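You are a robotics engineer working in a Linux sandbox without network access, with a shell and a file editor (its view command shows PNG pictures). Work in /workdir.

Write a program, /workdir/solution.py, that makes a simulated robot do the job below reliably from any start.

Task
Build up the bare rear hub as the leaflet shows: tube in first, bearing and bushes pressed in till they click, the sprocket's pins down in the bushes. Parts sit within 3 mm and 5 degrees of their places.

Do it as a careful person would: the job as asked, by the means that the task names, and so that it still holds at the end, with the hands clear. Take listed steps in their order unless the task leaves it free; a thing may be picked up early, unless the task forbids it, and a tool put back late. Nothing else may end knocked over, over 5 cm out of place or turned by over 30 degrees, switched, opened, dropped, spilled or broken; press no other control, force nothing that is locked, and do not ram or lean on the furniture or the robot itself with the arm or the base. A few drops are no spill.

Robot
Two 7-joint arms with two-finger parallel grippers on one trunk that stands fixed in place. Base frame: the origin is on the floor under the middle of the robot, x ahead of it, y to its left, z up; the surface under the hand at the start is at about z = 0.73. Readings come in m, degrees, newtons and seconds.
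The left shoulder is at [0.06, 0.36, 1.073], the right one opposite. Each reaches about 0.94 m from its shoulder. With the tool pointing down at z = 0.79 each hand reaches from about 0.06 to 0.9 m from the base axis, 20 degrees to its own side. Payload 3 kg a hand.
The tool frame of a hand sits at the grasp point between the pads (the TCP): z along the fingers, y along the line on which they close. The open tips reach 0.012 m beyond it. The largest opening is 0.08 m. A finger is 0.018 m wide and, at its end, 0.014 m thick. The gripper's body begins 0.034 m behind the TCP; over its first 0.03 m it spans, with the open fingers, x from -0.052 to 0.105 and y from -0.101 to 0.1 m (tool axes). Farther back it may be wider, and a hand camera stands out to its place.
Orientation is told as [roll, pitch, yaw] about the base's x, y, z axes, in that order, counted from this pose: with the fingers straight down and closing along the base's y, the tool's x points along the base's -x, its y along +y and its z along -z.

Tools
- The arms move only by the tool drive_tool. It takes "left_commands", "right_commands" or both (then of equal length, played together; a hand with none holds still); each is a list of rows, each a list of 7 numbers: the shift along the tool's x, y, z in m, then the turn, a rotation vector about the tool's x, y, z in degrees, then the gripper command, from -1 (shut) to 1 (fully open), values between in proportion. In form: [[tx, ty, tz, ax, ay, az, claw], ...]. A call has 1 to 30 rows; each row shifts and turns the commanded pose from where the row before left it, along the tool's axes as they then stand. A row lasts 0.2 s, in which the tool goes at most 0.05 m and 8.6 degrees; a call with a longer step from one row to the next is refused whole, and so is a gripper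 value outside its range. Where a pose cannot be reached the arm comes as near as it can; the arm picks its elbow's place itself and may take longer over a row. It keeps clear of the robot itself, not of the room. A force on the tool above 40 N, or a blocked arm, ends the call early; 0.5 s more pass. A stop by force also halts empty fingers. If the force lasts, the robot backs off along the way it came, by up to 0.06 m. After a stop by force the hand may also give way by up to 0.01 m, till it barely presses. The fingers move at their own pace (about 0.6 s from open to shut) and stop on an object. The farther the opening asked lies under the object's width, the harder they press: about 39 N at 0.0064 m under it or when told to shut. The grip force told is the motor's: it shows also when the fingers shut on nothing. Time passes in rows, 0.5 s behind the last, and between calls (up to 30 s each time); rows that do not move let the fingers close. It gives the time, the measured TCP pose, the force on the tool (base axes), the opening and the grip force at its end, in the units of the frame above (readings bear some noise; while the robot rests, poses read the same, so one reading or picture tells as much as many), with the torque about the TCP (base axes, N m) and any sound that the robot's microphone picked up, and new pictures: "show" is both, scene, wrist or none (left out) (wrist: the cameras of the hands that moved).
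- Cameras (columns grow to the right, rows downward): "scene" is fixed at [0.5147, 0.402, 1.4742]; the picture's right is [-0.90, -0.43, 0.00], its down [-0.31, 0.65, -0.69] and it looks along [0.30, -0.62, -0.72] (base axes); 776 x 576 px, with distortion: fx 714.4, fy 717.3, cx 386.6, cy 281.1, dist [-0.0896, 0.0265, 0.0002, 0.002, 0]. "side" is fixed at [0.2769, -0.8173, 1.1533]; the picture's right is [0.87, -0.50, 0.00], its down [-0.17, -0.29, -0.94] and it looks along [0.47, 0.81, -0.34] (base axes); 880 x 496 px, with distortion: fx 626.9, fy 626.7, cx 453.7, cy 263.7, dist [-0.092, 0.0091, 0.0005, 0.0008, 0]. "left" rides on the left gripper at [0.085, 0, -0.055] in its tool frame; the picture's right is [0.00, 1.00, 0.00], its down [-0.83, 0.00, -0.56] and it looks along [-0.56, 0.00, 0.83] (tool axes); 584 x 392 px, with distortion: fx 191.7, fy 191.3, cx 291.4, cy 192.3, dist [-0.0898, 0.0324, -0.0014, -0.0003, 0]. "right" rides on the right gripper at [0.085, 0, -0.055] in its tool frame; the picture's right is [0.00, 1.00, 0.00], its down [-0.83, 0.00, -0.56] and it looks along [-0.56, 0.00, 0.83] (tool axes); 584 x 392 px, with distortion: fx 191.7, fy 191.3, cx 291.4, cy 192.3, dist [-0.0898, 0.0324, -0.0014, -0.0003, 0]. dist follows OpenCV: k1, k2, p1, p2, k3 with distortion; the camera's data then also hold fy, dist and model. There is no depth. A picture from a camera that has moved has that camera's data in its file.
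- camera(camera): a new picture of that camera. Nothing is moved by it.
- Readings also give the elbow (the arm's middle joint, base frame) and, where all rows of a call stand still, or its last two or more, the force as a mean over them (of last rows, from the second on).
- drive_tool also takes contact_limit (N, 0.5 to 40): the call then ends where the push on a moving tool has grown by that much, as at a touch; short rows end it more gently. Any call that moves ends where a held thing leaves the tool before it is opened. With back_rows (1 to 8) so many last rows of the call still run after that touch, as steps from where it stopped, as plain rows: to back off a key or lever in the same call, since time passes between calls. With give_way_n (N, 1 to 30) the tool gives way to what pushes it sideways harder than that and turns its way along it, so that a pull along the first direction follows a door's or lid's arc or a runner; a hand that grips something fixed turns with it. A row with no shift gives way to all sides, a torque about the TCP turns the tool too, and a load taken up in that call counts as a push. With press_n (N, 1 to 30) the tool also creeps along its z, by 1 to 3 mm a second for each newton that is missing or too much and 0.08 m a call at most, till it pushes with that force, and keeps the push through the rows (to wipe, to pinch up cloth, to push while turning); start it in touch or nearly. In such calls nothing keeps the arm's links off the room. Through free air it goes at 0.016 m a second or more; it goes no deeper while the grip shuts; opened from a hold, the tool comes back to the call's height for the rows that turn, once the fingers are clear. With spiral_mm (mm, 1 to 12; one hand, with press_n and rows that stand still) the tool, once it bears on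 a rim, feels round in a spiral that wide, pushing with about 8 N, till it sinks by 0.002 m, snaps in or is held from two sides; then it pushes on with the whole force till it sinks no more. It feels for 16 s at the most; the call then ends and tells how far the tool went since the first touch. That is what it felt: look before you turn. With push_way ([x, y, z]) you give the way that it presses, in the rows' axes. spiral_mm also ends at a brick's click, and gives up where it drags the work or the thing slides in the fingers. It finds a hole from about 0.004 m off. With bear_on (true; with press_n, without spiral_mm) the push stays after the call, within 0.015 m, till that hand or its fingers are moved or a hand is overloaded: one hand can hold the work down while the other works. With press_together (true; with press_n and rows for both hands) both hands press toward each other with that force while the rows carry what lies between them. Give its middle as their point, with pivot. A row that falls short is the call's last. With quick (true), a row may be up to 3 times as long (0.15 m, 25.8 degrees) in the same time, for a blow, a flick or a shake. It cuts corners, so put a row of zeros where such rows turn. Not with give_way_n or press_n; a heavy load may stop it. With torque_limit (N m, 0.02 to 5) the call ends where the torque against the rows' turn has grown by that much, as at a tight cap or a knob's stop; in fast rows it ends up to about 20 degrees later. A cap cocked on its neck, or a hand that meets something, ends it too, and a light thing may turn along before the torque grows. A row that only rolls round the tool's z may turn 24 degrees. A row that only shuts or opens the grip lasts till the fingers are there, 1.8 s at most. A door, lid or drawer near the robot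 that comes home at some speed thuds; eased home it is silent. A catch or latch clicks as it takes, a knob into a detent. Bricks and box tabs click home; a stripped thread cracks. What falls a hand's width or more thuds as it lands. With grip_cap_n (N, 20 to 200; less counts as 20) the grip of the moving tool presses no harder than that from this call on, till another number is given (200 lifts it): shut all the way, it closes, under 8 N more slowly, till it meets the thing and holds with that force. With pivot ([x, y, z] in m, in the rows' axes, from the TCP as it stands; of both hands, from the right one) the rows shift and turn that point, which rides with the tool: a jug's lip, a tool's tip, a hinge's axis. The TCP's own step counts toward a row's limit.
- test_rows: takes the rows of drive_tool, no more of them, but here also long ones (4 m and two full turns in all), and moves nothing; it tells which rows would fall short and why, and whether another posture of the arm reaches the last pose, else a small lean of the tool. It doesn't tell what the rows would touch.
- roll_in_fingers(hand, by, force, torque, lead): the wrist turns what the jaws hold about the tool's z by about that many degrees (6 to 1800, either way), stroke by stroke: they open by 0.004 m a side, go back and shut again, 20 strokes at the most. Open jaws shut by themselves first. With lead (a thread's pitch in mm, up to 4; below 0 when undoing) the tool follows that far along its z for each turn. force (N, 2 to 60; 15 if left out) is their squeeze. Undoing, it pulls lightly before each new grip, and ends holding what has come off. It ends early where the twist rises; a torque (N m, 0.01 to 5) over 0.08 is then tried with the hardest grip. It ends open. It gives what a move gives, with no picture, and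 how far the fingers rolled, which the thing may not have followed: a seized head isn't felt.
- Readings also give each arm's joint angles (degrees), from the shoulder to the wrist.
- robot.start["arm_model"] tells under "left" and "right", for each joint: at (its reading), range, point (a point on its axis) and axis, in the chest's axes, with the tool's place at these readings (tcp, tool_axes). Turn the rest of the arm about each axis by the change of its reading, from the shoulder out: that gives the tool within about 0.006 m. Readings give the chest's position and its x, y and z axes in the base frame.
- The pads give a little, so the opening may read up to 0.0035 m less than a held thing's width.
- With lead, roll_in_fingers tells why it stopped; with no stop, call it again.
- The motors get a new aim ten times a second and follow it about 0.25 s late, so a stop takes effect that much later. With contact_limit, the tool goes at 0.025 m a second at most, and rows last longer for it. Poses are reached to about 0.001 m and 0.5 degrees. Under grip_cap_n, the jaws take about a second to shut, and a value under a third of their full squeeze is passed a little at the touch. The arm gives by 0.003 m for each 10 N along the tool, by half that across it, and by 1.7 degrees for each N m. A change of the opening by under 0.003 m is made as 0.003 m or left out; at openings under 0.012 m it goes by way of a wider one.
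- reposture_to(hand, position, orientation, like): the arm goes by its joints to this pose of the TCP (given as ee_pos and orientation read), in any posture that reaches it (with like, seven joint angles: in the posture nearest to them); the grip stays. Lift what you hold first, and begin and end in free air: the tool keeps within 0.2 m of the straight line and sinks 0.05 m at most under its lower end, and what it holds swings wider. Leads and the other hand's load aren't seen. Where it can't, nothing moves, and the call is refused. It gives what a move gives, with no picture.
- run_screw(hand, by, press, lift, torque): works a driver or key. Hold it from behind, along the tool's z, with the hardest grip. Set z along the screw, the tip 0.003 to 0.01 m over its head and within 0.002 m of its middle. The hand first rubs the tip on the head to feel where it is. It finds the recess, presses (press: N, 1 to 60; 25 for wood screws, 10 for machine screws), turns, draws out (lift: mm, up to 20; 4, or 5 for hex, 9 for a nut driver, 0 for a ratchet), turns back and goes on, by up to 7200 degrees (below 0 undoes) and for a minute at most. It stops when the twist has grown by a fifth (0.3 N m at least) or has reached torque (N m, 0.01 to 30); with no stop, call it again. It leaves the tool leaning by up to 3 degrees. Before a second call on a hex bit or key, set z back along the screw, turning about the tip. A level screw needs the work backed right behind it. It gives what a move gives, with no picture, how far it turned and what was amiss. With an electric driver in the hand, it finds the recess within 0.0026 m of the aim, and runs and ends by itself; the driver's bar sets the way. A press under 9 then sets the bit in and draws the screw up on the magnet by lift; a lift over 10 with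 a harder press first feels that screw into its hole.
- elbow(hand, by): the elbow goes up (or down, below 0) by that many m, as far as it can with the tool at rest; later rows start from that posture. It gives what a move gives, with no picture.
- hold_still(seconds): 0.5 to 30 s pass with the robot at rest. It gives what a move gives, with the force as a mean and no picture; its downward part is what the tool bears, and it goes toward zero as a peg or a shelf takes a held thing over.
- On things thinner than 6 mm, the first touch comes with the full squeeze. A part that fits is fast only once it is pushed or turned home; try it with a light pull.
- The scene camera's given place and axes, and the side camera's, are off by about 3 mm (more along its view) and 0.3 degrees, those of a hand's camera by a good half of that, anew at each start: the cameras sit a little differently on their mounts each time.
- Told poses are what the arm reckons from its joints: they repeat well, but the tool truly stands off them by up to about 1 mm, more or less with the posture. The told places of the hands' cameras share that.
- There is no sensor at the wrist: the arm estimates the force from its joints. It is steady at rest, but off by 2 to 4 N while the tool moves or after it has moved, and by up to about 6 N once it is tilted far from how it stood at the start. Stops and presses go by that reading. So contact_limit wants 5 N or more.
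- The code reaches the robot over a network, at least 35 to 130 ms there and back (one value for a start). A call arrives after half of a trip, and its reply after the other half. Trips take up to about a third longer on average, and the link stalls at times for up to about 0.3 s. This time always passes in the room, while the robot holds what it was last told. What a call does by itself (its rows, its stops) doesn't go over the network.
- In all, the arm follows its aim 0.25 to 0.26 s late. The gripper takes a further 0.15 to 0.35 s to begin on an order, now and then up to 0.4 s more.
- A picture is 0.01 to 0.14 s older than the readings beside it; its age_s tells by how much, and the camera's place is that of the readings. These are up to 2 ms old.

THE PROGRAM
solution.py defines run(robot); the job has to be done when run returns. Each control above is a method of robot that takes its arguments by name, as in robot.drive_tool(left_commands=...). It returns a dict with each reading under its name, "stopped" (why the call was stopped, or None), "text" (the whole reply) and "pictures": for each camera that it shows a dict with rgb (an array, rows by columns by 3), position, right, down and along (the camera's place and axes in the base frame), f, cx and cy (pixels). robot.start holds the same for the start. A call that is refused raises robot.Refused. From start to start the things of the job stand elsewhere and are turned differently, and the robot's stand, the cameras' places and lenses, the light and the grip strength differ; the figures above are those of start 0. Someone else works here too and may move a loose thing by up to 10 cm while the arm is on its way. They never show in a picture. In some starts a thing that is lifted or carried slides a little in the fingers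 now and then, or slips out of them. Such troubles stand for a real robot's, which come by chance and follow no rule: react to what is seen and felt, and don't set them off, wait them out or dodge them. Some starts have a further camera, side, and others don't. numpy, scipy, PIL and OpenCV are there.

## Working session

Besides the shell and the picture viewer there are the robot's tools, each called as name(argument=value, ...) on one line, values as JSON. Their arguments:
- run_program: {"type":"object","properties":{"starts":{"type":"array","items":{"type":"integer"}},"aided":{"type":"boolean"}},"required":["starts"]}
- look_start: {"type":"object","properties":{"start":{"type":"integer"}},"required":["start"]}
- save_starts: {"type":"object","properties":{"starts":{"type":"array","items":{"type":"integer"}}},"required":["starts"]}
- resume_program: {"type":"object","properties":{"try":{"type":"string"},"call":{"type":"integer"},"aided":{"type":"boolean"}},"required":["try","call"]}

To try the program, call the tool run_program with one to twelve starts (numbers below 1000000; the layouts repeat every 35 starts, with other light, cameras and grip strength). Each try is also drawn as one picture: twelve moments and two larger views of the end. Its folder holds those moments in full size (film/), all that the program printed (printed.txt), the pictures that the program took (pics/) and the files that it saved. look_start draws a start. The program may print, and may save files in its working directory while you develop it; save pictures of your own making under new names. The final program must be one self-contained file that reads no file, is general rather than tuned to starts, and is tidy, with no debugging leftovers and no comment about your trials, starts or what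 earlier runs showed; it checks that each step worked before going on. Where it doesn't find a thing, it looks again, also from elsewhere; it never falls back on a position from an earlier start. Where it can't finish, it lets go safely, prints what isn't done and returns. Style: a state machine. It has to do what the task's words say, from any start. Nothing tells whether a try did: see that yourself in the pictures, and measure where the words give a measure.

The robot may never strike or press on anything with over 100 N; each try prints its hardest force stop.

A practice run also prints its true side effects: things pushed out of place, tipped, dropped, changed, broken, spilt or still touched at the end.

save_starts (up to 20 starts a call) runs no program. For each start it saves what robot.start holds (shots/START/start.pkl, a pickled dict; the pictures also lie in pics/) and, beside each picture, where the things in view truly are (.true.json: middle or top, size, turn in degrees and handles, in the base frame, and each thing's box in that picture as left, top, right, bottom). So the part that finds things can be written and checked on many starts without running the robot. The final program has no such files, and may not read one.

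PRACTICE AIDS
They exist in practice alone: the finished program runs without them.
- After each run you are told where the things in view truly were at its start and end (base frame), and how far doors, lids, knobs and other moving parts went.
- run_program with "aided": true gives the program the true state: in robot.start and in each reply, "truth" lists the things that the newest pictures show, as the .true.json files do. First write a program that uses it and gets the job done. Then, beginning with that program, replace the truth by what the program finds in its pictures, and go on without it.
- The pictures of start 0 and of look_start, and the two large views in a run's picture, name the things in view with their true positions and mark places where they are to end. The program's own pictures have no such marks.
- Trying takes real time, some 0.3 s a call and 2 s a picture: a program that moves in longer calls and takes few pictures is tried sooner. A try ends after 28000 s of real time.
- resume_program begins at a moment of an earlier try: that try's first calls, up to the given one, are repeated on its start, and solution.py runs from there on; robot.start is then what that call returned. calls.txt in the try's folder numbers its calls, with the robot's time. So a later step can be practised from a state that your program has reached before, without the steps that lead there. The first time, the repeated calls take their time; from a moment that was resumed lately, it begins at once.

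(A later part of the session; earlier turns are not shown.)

View /workdir/runs/025_start203/film.png

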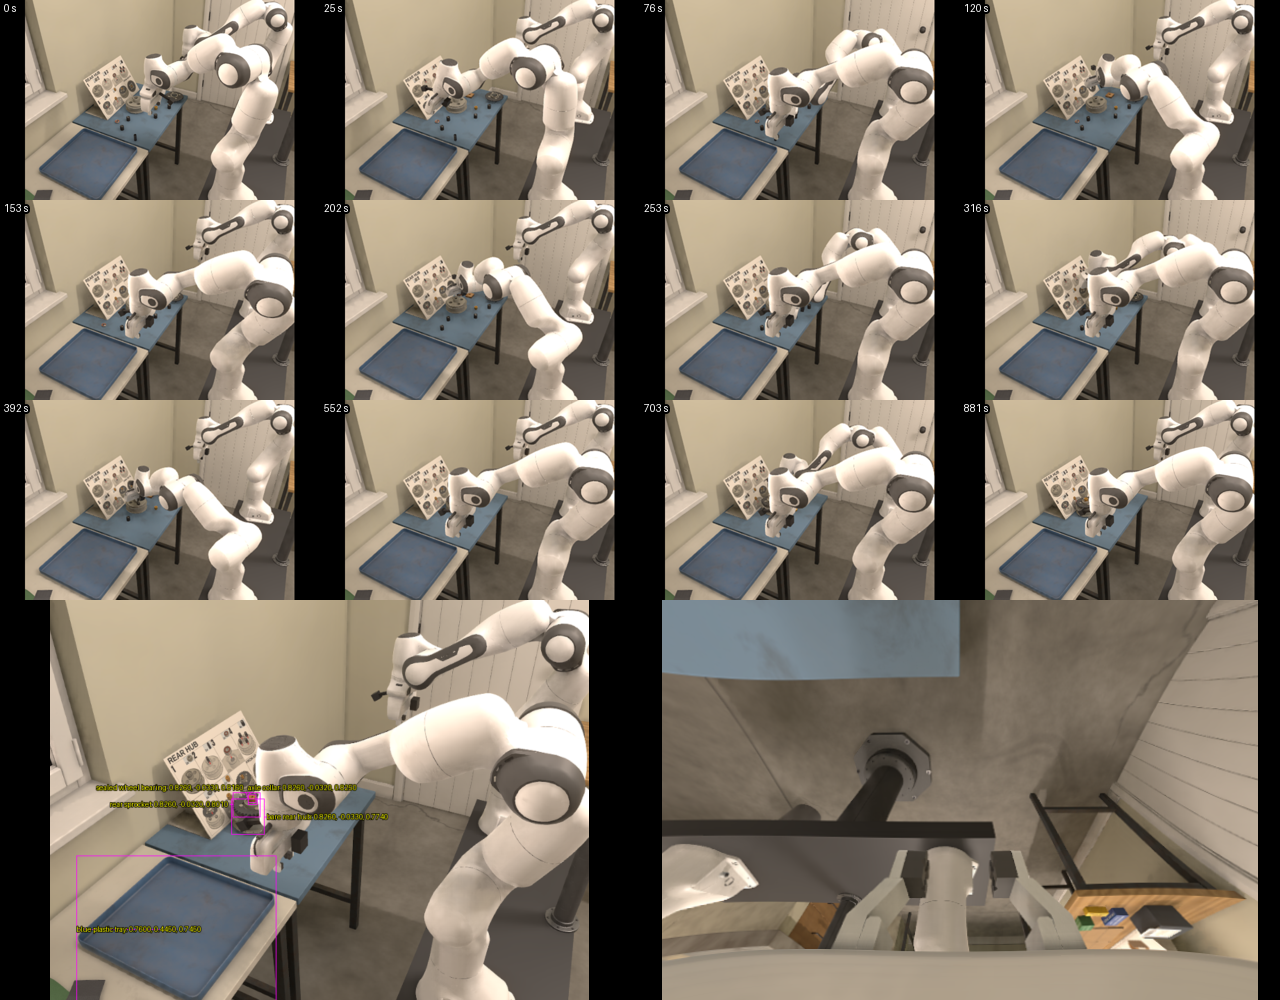

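```bash
cd /workdir && cp solution.py dev/final_v2.py && ls runs/025_start203 && tail -130 runs/025_start203/calls.txt | cut -c1-170 && ls runs/025_start203/pics | tail -70 | grep png | tr '\n' ' '
```

```text
calls.txt
film
film.png
pics
printed.txt
solution.py
311 561.8 s drive_tool
312 561.9 s camera
313 568.6 s drive_tool
314 570.8 s reposture_to
315 572.4 s drive_tool
316 576.7 s drive_tool
317 578.5 s drive_tool
318 582.3 s drive_tool
319 586.1 s drive_tool
320 587.2 s drive_tool
321 589.8 s drive_tool
322 591.2 s drive_tool
323 594.9 s drive_tool
324 595.0 s camera
325 597.3 s drive_tool
326 597.4 s camera
327 600.8 s drive_tool
328 603.2 s drive_tool
329 603.3 s camera
330 605.6 s drive_tool
331 605.7 s camera
332 631.2 s drive_tool
333 633.4 s drive_tool
334 633.5 s camera
335 635.2 s drive_tool
336 636.4 s drive_tool
337 640.2 s drive_tool
338 642.0 s drive_tool
339 646.8 s drive_tool
340 648.4 s drive_tool
341 650.0 s drive_tool
342 652.7 s drive_tool
343 652.8 s camera
344 655.3 s drive_tool
345 656.8 s reposture_to
346 656.9 s camera
347 660.6 s drive_tool
348 662.1 s reposture_to
349 665.0 s drive_tool
350 665.1 s camera
351 667.6 s drive_tool
352 667.7 s camera
353 698.9 s drive_tool
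354 702.9 s drive_tool
355 703.0 s camera
356 704.6 s drive_tool
357 705.8 s drive_tool
358 709.6 s drive_tool
359 711.3 s drive_tool
360 716.1 s drive_tool
361 717.5 s drive_tool
362 719.0 s drive_tool
363 722.5 s drive_tool
364 722.6 s camera
365 725.1 s drive_tool
366 725.2 s camera
367 728.3 s drive_tool
368 729.3 s drive_tool
369 732.0 s drive_tool
370 732.1 s camera
371 734.6 s drive_tool
372 734.7 s camera
373 753.6 s drive_tool
374 757.0 s drive_tool
375 757.1 s camera
376 758.9 s drive_tool
377 760.7 s drive_tool
378 760.7 s camera
379 761.9 s drive_tool
380 764.9 s drive_tool
381 766.6 s drive_tool
382 766.7 s camera
383 769.3 s drive_tool
384 773.5 s drive_tool
385 773.5 s camera
386 775.7 s drive_tool
387 776.8 s drive_tool
388 776.9 s camera
389 778.8 s drive_tool
390 780.1 s drive_tool
391 781.3 s drive_tool
392 783.7 s drive_tool
393 785.1 s drive_tool
394 793.8 s drive_tool
395 793.9 s camera
396 795.4 s drive_tool
397 796.8 s drive_tool
398 798.0 s drive_tool
399 798.1 s camera
400 799.2 s drive_tool
401 802.5 s drive_tool
402 802.6 s camera
403 805.0 s drive_tool
404 805.0 s camera
405 808.4 s drive_tool
406 810.8 s drive_tool
407 810.9 s camera
408 813.3 s drive_tool
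409 813.4 s camera
410 828.1 s drive_tool
411 828.2 s camera
412 830.4 s drive_tool
413 830.5 s camera
414 833.2 s drive_tool
415 833.3 s camera
416 847.9 s drive_tool
417 849.7 s drive_tool
418 849.8 s camera
419 852.4 s drive_tool
420 852.4 s camera
421 853.5 s drive_tool
422 856.5 s drive_tool
423 858.2 s drive_tool
424 858.3 s camera
425 859.7 s drive_tool
426 861.3 s drive_tool
427 861.4 s camera
428 863.9 s drive_tool
429 865.0 s drive_tool
430 865.1 s camera
431 866.8 s drive_tool
432 868.1 s drive_tool
433 869.1 s drive_tool
434 872.1 s drive_tool
435 872.1 s camera
436 873.2 s drive_tool
437 874.6 s drive_tool
438 876.8 s drive_tool
439 876.8 s camera
440 881.4 s drive_tool
365_left.png 367_left.png 370_right.png 372_right.png 376_right.png 385_right.png 388_right.png 393_left.png 395_left.png 399_right.png 408_right.png 410_right.png 414_left.png 416_left.png 420_left.png 423_left.png 427_left.png 430_left.png 433_left.png 441_left.png 445_left.png 448_left.png 450_left.png 453_right.png 455_right.png 457_right.png 459_right.png 461_right.png 465_right.png 467_right.png 471_right.png 474_right.png 477_right.png 482_right.png 486_right.png 
```

```bash
cd /workdir && python - <<'E'
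import cv2,glob,numpy as np
fs=sorted(glob.glob('runs/025_start203/pics/*.png'))
fs=[f for f in fs if int(f.split('/')[-1][:3])>=410]
print(len(fs))
ims=[]
for f in fs[:20]:
    im=cv2.imread(f)[40:330,130:450].copy(); cv2.putText(im,f.split('/')[-1],(3,14),0,.5,(0,255,255),1); ims.append(im)
while len(ims)%5: ims.append(ims[0]*0)
cv2.imwrite('dev/o.png',np.vstack([np.hstack(ims[i:i+5]) for i in range(0,len(ims),5)]))
E
```

```text
24
```

View /workdir/dev/o.png

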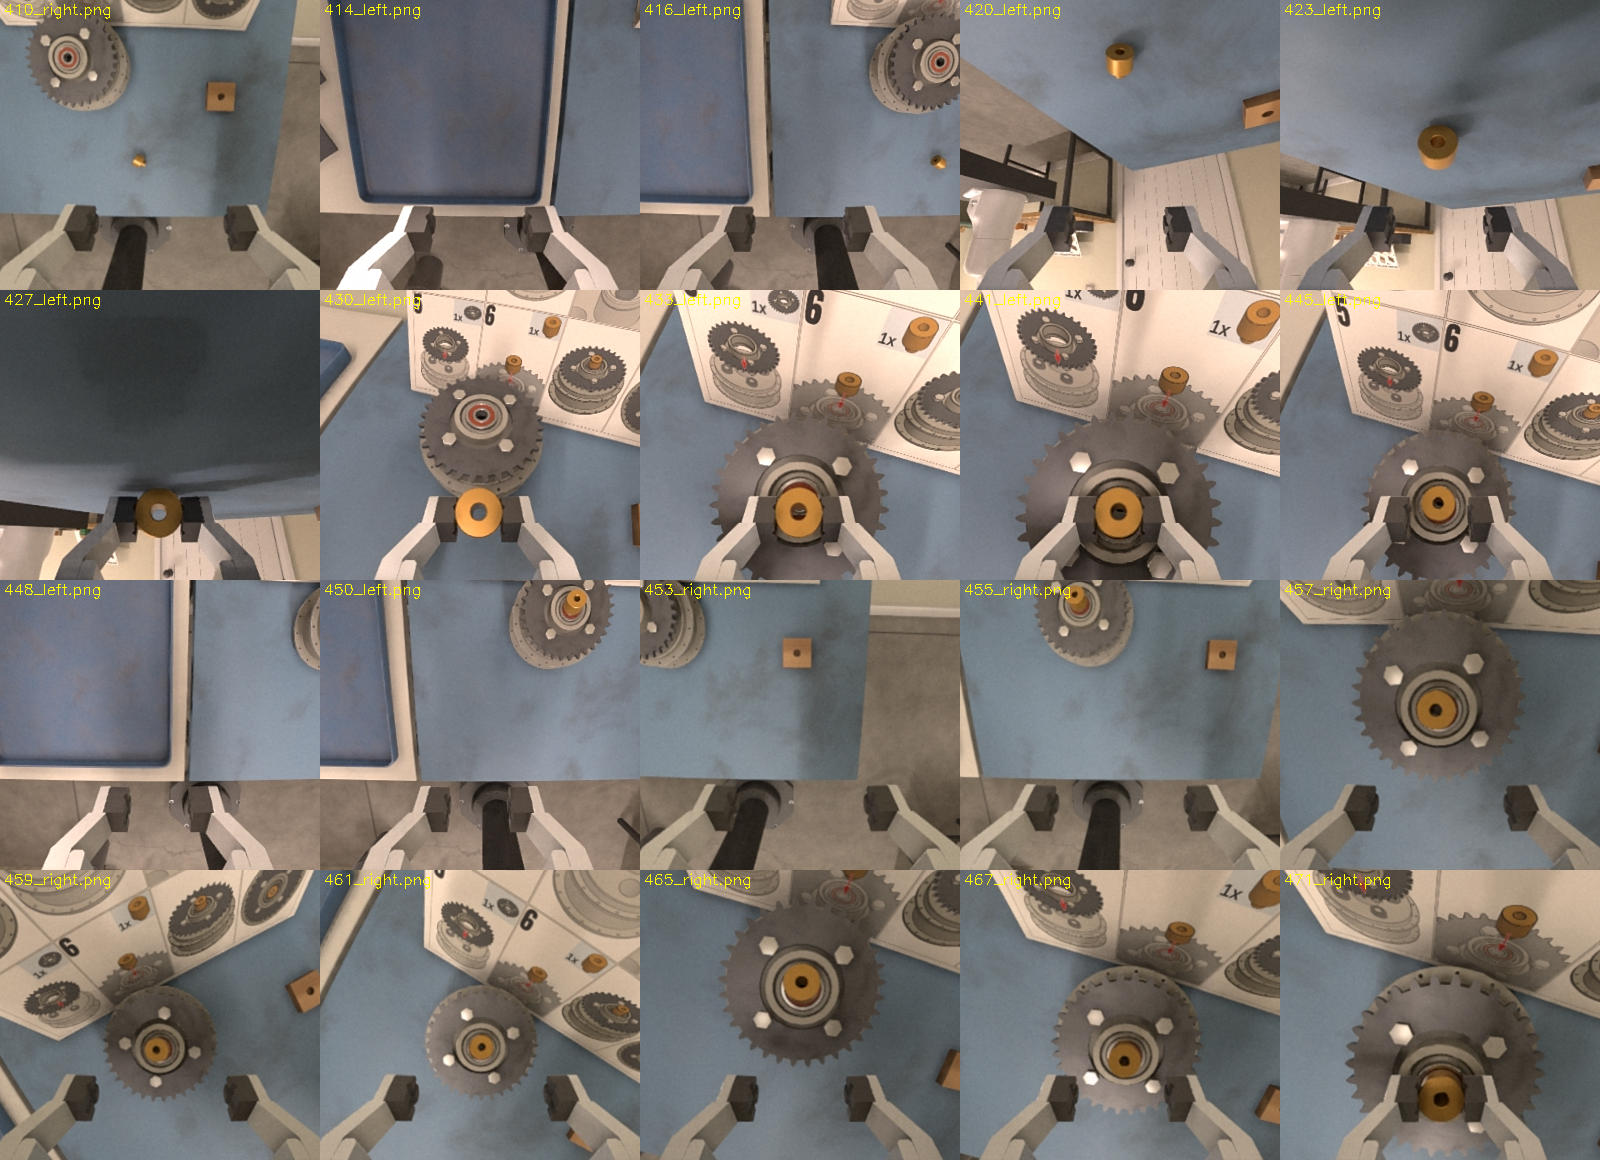

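run_program(starts=[212,213,214,215,216,217,218,219,220,221,222,223])

```text
start 212: the program ran to its end; ended at 639 s after 349 calls; force stops 0; side effects: none; picture: runs/026_start212/film.png
truly, at the start (base frame, m): bare rear hub middle [0.762, -0.075, 0.774], turned -87.0 degrees; black bearing spacer tube middle [0.723, 0.036, 0.751], turned 4.0 degrees; rear sprocket middle [0.63, -0.285, 0.749], turned -88.0 degrees; axle collar middle [0.771, -0.359, 0.742], turned 123.0 degrees; sealed wheel bearing middle [0.679, 0.077, 0.735], turned -3.0 degrees; rubber cush bush middle [0.788, 0.168, 0.744], turned 169.0 degrees; rubber cush bush middle [0.647, -0.032, 0.744], turned -2.0 degrees; rubber cush bush middle [0.626, 0.032, 0.744], turned 74.0 degrees; rubber cush bush middle [0.58, -0.029, 0.744], turned -110.0 degrees; collar block middle [0.775, -0.27, 0.737], turned -90.0 degrees
truly, at the end (base frame, m): bare rear hub middle [0.762, -0.075, 0.774], turned -87.0 degrees; black bearing spacer tube middle [0.762, -0.075, 0.79], turned -87.0 degrees; rear sprocket middle [0.762, -0.075, 0.801], turned 3.0 degrees; axle collar middle [0.762, -0.075, 0.825], turned 153.0 degrees; sealed wheel bearing middle [0.762, -0.075, 0.816], turned -38.0 degrees; rubber cush bush middle [0.732, -0.049, 0.784], turned 153.0 degrees; rubber cush bush middle [0.735, -0.105, 0.784], turned -152.0 degrees; rubber cush bush middle [0.792, -0.102, 0.784], turned 14.0 degrees; rubber cush bush middle [0.789, -0.045, 0.784], turned -49.0 degrees; blue plastic tray middle [0.76, 0.445, 0.745], turned -90.0 degrees
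Setback: the bearing is not where it was.
Setback: the bearing slipped out of the fingers.
Setback: the bearing slipped out of the fingers.
The hub is built up.

start 213: the program ran to its end; ended at 483 s after 287 calls; force stops 0; side effects: none; picture: runs/026_start213/film.png
truly, at the start (base frame, m): bare rear hub middle [0.773, 0.041, 0.774], turned -106.0 degrees; black bearing spacer tube middle [0.575, 0.146, 0.751], turned -36.0 degrees; rear sprocket middle [0.641, -0.26, 0.749], turned -65.0 degrees; axle collar middle [0.765, -0.29, 0.742], turned 59.0 degrees; sealed wheel bearing middle [0.825, 0.216, 0.735], turned 157.0 degrees; rubber cush bush middle [0.676, -0.086, 0.744], turned -92.0 degrees; rubber cush bush middle [0.561, 0.006, 0.744], turned -164.0 degrees; rubber cush bush middle [0.621, 0.127, 0.744], turned 85.0 degrees; rubber cush bush middle [0.667, 0.217, 0.744], turned -26.0 degrees; collar block middle [0.775, -0.22, 0.737], turned -90.0 degrees; blue plastic tray middle [0.76, 0.495, 0.745], turned -90.0 degrees
truly, at the end (base frame, m): bare rear hub middle [0.773, 0.041, 0.774], turned -106.0 degrees; black bearing spacer tube middle [0.772, 0.041, 0.79], turned -156.0 degrees; rear sprocket middle [0.773, 0.042, 0.801], turned -16.0 degrees; axle collar middle [0.773, 0.042, 0.825], turned 134.0 degrees; sealed wheel bearing middle [0.773, 0.041, 0.816], turned 127.0 degrees; rubber cush bush middle [0.807, 0.061, 0.784], turned -46.0 degrees; rubber cush bush middle [0.738, 0.022, 0.784], turned -166.0 degrees; rubber cush bush middle [0.792, 0.006, 0.784], turned -5.0 degrees; rubber cush bush middle [0.753, 0.076, 0.784], turned 95.0 degrees; blue plastic tray middle [0.76, 0.495, 0.745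], turned -90.0 degrees
The hub is built up.

start 214: the program ran to its end; ended at 508 s after 305 calls; force stops 0; side effects: none; picture: runs/026_start214/film.png
truly, at the start (base frame, m): bare rear hub middle [0.778, -0.174, 0.774], turned -90.0 degrees; black bearing spacer tube middle [0.568, 0.021, 0.751], turned -146.0 degrees; rear sprocket middle [0.634, -0.356, 0.749], turned -4.0 degrees; axle collar middle [0.619, -0.104, 0.742], turned -66.0 degrees; sealed wheel bearing middle [0.72, -0.025, 0.735], turned 44.0 degrees; rubber cush bush middle [0.623, 0.121, 0.744], turned 22.0 degrees; rubber cush bush middle [0.81, 0.023, 0.744], turned -37.0 degrees; rubber cush bush middle [0.668, -0.208, 0.744], turned 30.0 degrees; rubber cush bush middle [0.618, -0.166, 0.744], turned -5.0 degrees; rear hub leaflet middle [0.973, -0.101, 0.863], turned -89.0 degrees; blue plastic tray middle [0.76, 0.395, 0.745], turned -90.0 degrees; collar block middle [0.775, -0.32, 0.737], turned -90.0 degrees
truly, at the end (base frame, m): bare rear hub middle [0.777, -0.175, 0.774], turned -90.0 degrees; black bearing spacer tube middle [0.777, -0.175, 0.79], turned -116.0 degrees; rear sprocket middle [0.777, -0.175, 0.801], turned 90.0 degrees; axle collar middle [0.777, -0.175, 0.825], turned -20.0 degrees; sealed wheel bearing middle [0.777, -0.175, 0.816], turned 60.0 degrees; rubber cush bush middle [0.748, -0.203, 0.784], turned -180.0 degrees; rubber cush bush middle [0.805, -0.146, 0.784], turned -53.0 degrees; rubber cush bush middle [0.748, -0.146, 0.784], turned 120.0 degrees; rubber cush bush middle [0.805, -0.203, 0.784], turned 10.0 degrees; blue plastic tray middle [0.76, 0.395, 0.745], turned -90.0 degrees
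Setback: the bush slipped out of the fingers.
The hub is built up.

start 215: the program ran to its end; ended at 517 s after 308 calls; force stops 0; side effects: none; picture: runs/026_start215/film.png
truly, at the start (base frame, m): bare rear hub middle [0.78, -0.05, 0.774], turned -90.0 degrees; black bearing spacer tube middle [0.85, 0.06, 0.751], turned 153.0 degrees; rear sprocket middle [0.628, -0.22, 0.749], turned -73.0 degrees; axle collar middle [0.773, -0.3, 0.742], turned 41.0 degrees; sealed wheel bearing middle [0.621, -0.085, 0.735], turned -33.0 degrees; rubber cush bush middle [0.619, -0.019, 0.744], turned 28.0 degrees; rubber cush bush middle [0.752, 0.121, 0.744], turned 94.0 degrees; rubber cush bush middle [0.688, 0.129, 0.744], turned -38.0 degrees; rubber cush bush middle [0.843, 0.153, 0.744], turned -95.0 degrees; collar block middle [0.775, -0.22, 0.737], turned -90.0 degrees; blue plastic tray middle [0.76, 0.495, 0.745], turned -90.0 degrees; rear hub leaflet middle [0.984, -0.05, 0.863], turned -90.0 degrees
truly, at the end (base frame, m): bare rear hub middle [0.78, -0.05, 0.774], turned -90.0 degrees; black bearing spacer tube middle [0.779, -0.05, 0.79], turned 122.0 degrees; rear sprocket middle [0.78, -0.05, 0.801], turned 0.0 degrees; axle collar middle [0.779, -0.05, 0.825], turned 56.0 degrees; sealed wheel bearing middle [0.78, -0.05, 0.816], turned -93.0 degrees; rubber cush bush middle [0.751, -0.078, 0.784], turned -122.0 degrees; rubber cush bush middle [0.751, -0.022, 0.784], turned 49.0 degrees; rubber cush bush middle [0.808, -0.078, 0.784], turned -97.0 degrees; rubber cush bush middle [0.808, -0.022, 0.784], turned -47.0 degrees; blue plastic tray middle [0.76, 0.495, 0.745], turned -90.0 degrees
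Setback: the bush is not where it was.
The hub is built up.

start 216: the program ran to its end; ended at 542 s after 308 calls; force stops 0; side effects: none; picture: runs/026_start216/film.png
truly, at the start (base frame, m): bare rear hub middle [0.747, 0.013, 0.774], turned 2.0 degrees; black bearing spacer tube middle [0.816, -0.103, 0.751], turned 148.0 degrees; rear sprocket middle [0.631, -0.176, 0.749], turned 29.0 degrees; axle collar middle [0.769, -0.11, 0.742], turned 75.0 degrees; sealed wheel bearing middle [0.804, 0.133, 0.735], turned -173.0 degrees; rubber cush bush middle [0.636, 0.228, 0.744], turned -16.0 degrees; rubber cush bush middle [0.679, 0.127, 0.744], turned 125.0 degrees; rubber cush bush middle [0.577, 0.134, 0.744], turned -107.0 degrees; rubber cush bush middle [0.542, 0.183, 0.744], turned -157.0 degrees; collar block middle [0.775, -0.22, 0.737], turned -90.0 degrees
truly, at the end (base frame, m): bare rear hub middle [0.746, 0.013, 0.774], turned 1.0 degrees; black bearing spacer tube middle [0.746, 0.014, 0.79], turned 162.0 degrees; rear sprocket middle [0.746, 0.013, 0.801], turned 1.0 degrees; axle collar middle [0.746, 0.013, 0.825], turned -15.0 degrees; sealed wheel bearing middle [0.746, 0.013, 0.816], turned 172.0 degrees; rubber cush bush middle [0.775, -0.014, 0.784], turned -121.0 degrees; rubber cush bush middle [0.717, 0.041, 0.784], turned -85.0 degrees; rubber cush bush middle [0.774, 0.042, 0.784], turned -137.0 degrees; rubber cush bush middle [0.719, -0.016, 0.784], turned 96.0 degrees; blue plastic tray middle [0.76, 0.495, 0.745], turned -90.0 degrees
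Setback: the bearing is not where it was.
The hub is built up.

start 217: the program ran to its end; ended at 521 s after 309 calls; force stops 0; side effects: none; picture: runs/026_start217/film.png
truly, at the start (base frame, m): bare rear hub middle [0.776, 0.018, 0.774], turned -95.0 degrees; black bearing spacer tube middle [0.875, 0.269, 0.751], turned 79.0 degrees; rear sprocket middle [0.618, -0.229, 0.749], turned 133.0 degrees; axle collar middle [0.842, -0.258, 0.742], turned 88.0 degrees; sealed wheel bearing middle [0.665, 0.176, 0.735], turned 76.0 degrees; rubber cush bush middle [0.563, 0.204, 0.744], turned -32.0 degrees; rubber cush bush middle [0.65, 0.053, 0.744], turned -138.0 degrees; rubber cush bush middle [0.633, -0.054, 0.744], turned 130.0 degrees; rubber cush bush middle [0.742, 0.213, 0.744], turned 127.0 degrees; collar block middle [0.775, -0.17, 0.737], turned -90.0 degrees
truly, at the end (base frame, m): bare rear hub middle [0.775, 0.018, 0.774], turned -95.0 degrees; black bearing spacer tube middle [0.775, 0.018, 0.79], turned -46.0 degrees; rear sprocket middle [0.775, 0.018, 0.801], turned 175.0 degrees; axle collar middle [0.775, 0.018, 0.825], turned 119.0 degrees; sealed wheel bearing middle [0.775, 0.018, 0.816], turned 17.0 degrees; rubber cush bush middle [0.805, 0.044, 0.784], turned -92.0 degrees; rubber cush bush middle [0.801, -0.013, 0.784], turned 162.0 degrees; rubber cush bush middle [0.749, 0.048, 0.784], turned -80.0 degrees; rubber cush bush middle [0.744, -0.008, 0.784], turned 172.0 degrees
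Setback: the tube slipped out of the fingers.
The hub is built up.

start 218: the program ran to its end; ended at 535 s after 304 calls; force stops 0; side effects: none; picture: runs/026_start218/film.png
truly, at the start (base frame, m): bare rear hub middle [0.832, -0.177, 0.774], turned -85.0 degrees; black bearing spacer tube middle [0.776, -0.017, 0.751], turned 104.0 degrees; rear sprocket middle [0.706, -0.354, 0.749], turned -93.0 degrees; axle collar middle [0.693, -0.211, 0.742], turned -70.0 degrees; sealed wheel bearing middle [0.847, -0.003, 0.735], turned 105.0 degrees; rubber cush bush middle [0.623, 0.01, 0.744], turned -26.0 degrees; rubber cush bush middle [0.677, -0.089, 0.744], turned 11.0 degrees; rubber cush bush middle [0.82, 0.052, 0.744], turned 81.0 degrees; rubber cush bush middle [0.623, -0.046, 0.744], turned -13.0 degrees
truly, at the end (base frame, m): bare rear hub middle [0.829, -0.18, 0.774], turned -85.0 degrees; black bearing spacer tube middle [0.829, -0.18, 0.79], turned 91.0 degrees; rear sprocket middle [0.829, -0.18, 0.801], turned 5.0 degrees; axle collar middle [0.829, -0.18, 0.825], turned -47.0 degrees; sealed wheel bearing middle [0.829, -0.18, 0.816], turned 76.0 degrees; rubber cush bush middle [0.803, -0.21, 0.784], turned 170.0 degrees; rubber cush bush middle [0.798, -0.154, 0.784], turned -18.0 degrees; rubber cush bush middle [0.86, -0.205, 0.784], turned 21.0 degrees; rubber cush bush middle [0.855, -0.149, 0.784], turned 45.0 degrees
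Setback: the bush slipped out of the fingers.
The hub is built up.

start 219: the program ran to its end; ended at 878 s after 430 calls; force stops 0; side effects: none; picture: runs/026_start219/film.png
truly, at the start (base frame, m): bare rear hub middle [0.789, -0.18, 0.774], turned -83.0 degrees; black bearing spacer tube middle [0.809, -0.057, 0.751], turned 97.0 degrees; rear sprocket middle [0.613, -0.169, 0.749], turned 83.0 degrees; axle collar middle [0.711, -0.381, 0.742], turned 152.0 degrees; sealed wheel bearing middle [0.592, 0.005, 0.735], turned -59.0 degrees; rubber cush bush middle [0.76, 0.014, 0.744], turned -51.0 degrees; rubber cush bush middle [0.744, 0.073, 0.744], turned 7.0 degrees; rubber cush bush middle [0.652, -0.059, 0.744], turned -172.0 degrees; rubber cush bush middle [0.877, 0.128, 0.744], turned 158.0 degrees; collar block middle [0.755, -0.341, 0.737], turned -107.0 degrees; blue plastic tray middle [0.76, 0.395, 0.745], turned -90.0 degrees
truly, at the end (base frame, m): bare rear hub middle [0.753, -0.201, 0.774], turned -84.0 degrees; black bearing spacer tube middle [0.753, -0.201, 0.79], turned 73.0 degrees; rear sprocket middle [0.753, -0.2, 0.801], turned -174.0 degrees; axle collar middle [0.753, -0.201, 0.825], turned -31.0 degrees; sealed wheel bearing middle [0.753, -0.201, 0.816], turned -30.0 degrees; rubber cush bush middle [0.728, -0.232, 0.784], turned 175.0 degrees; rubber cush bush middle [0.778, -0.169, 0.784], turned 7.0 degrees; rubber cush bush middle [0.784, -0.226, 0.784], turned 143.0 degrees; rubber cush bush middle [0.721, -0.176, 0.784], turned 128.0 degrees; collar block middle [0.755, -0.341, 0.737], turned -107.0 degrees; blue plastic tray middle [0.76, 0.395, 0.745], turned -90.0 degrees
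Setback: the collar slipped out of the fingers.
Setback: the collar had to be set down.
Setback: the hub had to be drawn aside.
Setback: the hub had to be drawn aside.
Setback: the collar slipped out of the fingers.
Setback: the collar had to be set down.
The hub is built up.

start 220: the program ran to its end; ended at 473 s after 287 calls; force stops 0; side effects: none; picture: runs/026_start220/film.png
truly, at the start (base frame, m): bare rear hub middle [0.791, -0.084, 0.774], turned -87.0 degrees; black bearing spacer tube middle [0.638, 0.178, 0.751], turned -178.0 degrees; rear sprocket middle [0.632, -0.27, 0.749], turned -154.0 degrees; axle collar middle [0.664, -0.05, 0.742], turned -94.0 degrees; sealed wheel bearing middle [0.836, 0.146, 0.735], turned -48.0 degrees; rubber cush bush middle [0.781, 0.209, 0.744], turned -111.0 degrees; rubber cush bush middle [0.678, 0.012, 0.744], turned 121.0 degrees; rubber cush bush middle [0.796, 0.073, 0.744], turned 171.0 degrees; rubber cush bush middle [0.71, 0.081, 0.744], turned 5.0 degrees; blue plastic tray middle [0.76, 0.495, 0.745], turned -90.0 degrees; collar block middle [0.775, -0.22, 0.737], turned -90.0 degrees
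truly, at the end (base frame, m): bare rear hub middle [0.79, -0.084, 0.774], turned -87.0 degrees; black bearing spacer tube middle [0.79, -0.084, 0.79], turned 153.0 degrees; rear sprocket middle [0.79, -0.083, 0.801], turned -87.0 degrees; axle collar middle [0.79, -0.084, 0.825], turned -79.0 degrees; sealed wheel bearing middle [0.79, -0.084, 0.816], turned -89.0 degrees; rubber cush bush middle [0.76, -0.057, 0.784], turned -141.0 degrees; rubber cush bush middle [0.763, -0.113, 0.784], turned -14.0 degrees; rubber cush bush middle [0.817, -0.054, 0.784], turned 156.0 degrees; rubber cush bush middle [0.82, -0.111, 0.784], turned -40.0 degrees; blue plastic tray middle [0.76, 0.495, 0.745], turned -90.0 degrees
The hub is built up.

start 221: the program ran to its end; ended at 461 s after 288 calls; force stops 0; side effects: none; picture: runs/026_start221/film.png
truly, at the start (base frame, m): bare rear hub middle [0.788, -0.082, 0.774], turned -94.0 degrees; black bearing spacer tube middle [0.794, 0.224, 0.751], turned 36.0 degrees; rear sprocket middle [0.598, -0.161, 0.749], turned -61.0 degrees; axle collar middle [0.623, -0.01, 0.742], turned -164.0 degrees; sealed wheel bearing middle [0.675, 0.134, 0.735], turned -111.0 degrees; rubber cush bush middle [0.798, 0.054, 0.744], turned 8.0 degrees; rubber cush bush middle [0.685, 0.046, 0.744], turned -144.0 degrees; rubber cush bush middle [0.58, 0.17, 0.744], turned 12.0 degrees; rubber cush bush middle [0.671, 0.218, 0.744], turned -121.0 degrees; collar block middle [0.775, -0.22, 0.737], turned -90.0 degrees; blue plastic tray middle [0.76, 0.495, 0.745], turned -90.0 degrees
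truly, at the end (base frame, m): bare rear hub middle [0.786, -0.081, 0.774], turned -94.0 degrees; black bearing spacer tube middle [0.786, -0.081, 0.79], turned -24.0 degrees; rear sprocket middle [0.786, -0.081, 0.801], turned -4.0 degrees; axle collar middle [0.786, -0.081, 0.825], turned -149.0 degrees; sealed wheel bearing middle [0.786, -0.081, 0.816], turned 175.0 degrees; rubber cush bush middle [0.76, -0.051, 0.784], turned 8.0 degrees; rubber cush bush middle [0.816, -0.055, 0.784], turned -144.0 degrees; rubber cush bush middle [0.756, -0.108, 0.784], turned 12.0 degrees; rubber cush bush middle [0.812, -0.111, 0.784], turned 149.0 degrees; blue plastic tray middle [0.76, 0.495, 0.745], turned -90.0 degrees
The hub is built up.

start 222: the program ran to its end; ended at 453 s after 285 calls; force stops 0; side effects: none; picture: runs/026_start222/film.png
truly, at the start (base frame, m): bare rear hub middle [0.817, -0.037, 0.774], turned -93.0 degrees; black bearing spacer tube middle [0.691, -0.04, 0.751], turned -163.0 degrees; rear sprocket middle [0.695, -0.21, 0.749], turned 95.0 degrees; axle collar middle [0.683, -0.083, 0.742], turned -85.0 degrees; sealed wheel bearing middle [0.688, 0.226, 0.735], turned -177.0 degrees; rubber cush bush middle [0.677, 0.027, 0.744], turned -80.0 degrees; rubber cush bush middle [0.765, 0.09, 0.744], turned -163.0 degrees; rubber cush bush middle [0.794, 0.187, 0.744], turned 127.0 degrees; rubber cush bush middle [0.609, 0.071, 0.744], turned 60.0 degrees
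truly, at the end (base frame, m): bare rear hub middle [0.814, -0.037, 0.774], turned -93.0 degrees; black bearing spacer tube middle [0.815, -0.037, 0.79], turned -103.0 degrees; rear sprocket middle [0.815, -0.037, 0.801], turned 176.0 degrees; axle collar middle [0.815, -0.037, 0.825], turned -40.0 degrees; sealed wheel bearing middle [0.814, -0.037, 0.816], turned 138.0 degrees; rubber cush bush middle [0.784, -0.064, 0.784], turned -80.0 degrees; rubber cush bush middle [0.844, -0.011, 0.784], turned -133.0 degrees; rubber cush bush middle [0.788, -0.007, 0.784], turned 96.0 degrees; rubber cush bush middle [0.841, -0.067, 0.784], turned 45.0 degrees
The hub is built up.

start 223: the program ran to its end; ended at 549 s after 314 calls; force stops 0; side effects: none; picture: runs/026_start223/film.png
truly, at the start (base frame, m): bare rear hub middle [0.786, -0.191, 0.774], turned -87.0 degrees; black bearing spacer tube middle [0.812, -0.025, 0.751], turned 179.0 degrees; rear sprocket middle [0.586, -0.127, 0.749], turned 66.0 degrees; axle collar middle [0.637, -0.298, 0.742], turned 149.0 degrees; sealed wheel bearing middle [0.811, 0.115, 0.735], turned -53.0 degrees; rubber cush bush middle [0.634, 0.031, 0.744], turned 72.0 degrees; rubber cush bush middle [0.637, 0.127, 0.744], turned -54.0 degrees; rubber cush bush middle [0.832, -0.067, 0.744], turned 165.0 degrees; rubber cush bush middle [0.685, 0.087, 0.744], turned 169.0 degrees; blue plastic tray middle [0.76, 0.395, 0.745], turned -90.0 degrees; collar block middle [0.775, -0.32, 0.737], turned -90.0 degrees
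truly, at the end (base frame, m): bare rear hub middle [0.786, -0.192, 0.774], turned -87.0 degrees; black bearing spacer tube middle [0.786, -0.191, 0.79], turned -165.0 degrees; rear sprocket middle [0.786, -0.191, 0.801], turned -177.0 degrees; axle collar middle [0.786, -0.191, 0.825], turned -136.0 degrees; sealed wheel bearing middle [0.786, -0.192, 0.816], turned -68.0 degrees; rubber cush bush middle [0.813, -0.162, 0.784], turned 72.0 degrees; rubber cush bush middle [0.816, -0.218, 0.784], turned -128.0 degrees; rubber cush bush middle [0.759, -0.221, 0.784], turned 1.0 degrees; rubber cush bush middle [0.756, -0.165, 0.784], turned 109.0 degrees; blue plastic tray middle [0.76, 0.395, 0.745], turned -90.0 degrees
Setback: the bearing had to be set down.
The hub is built up.
```

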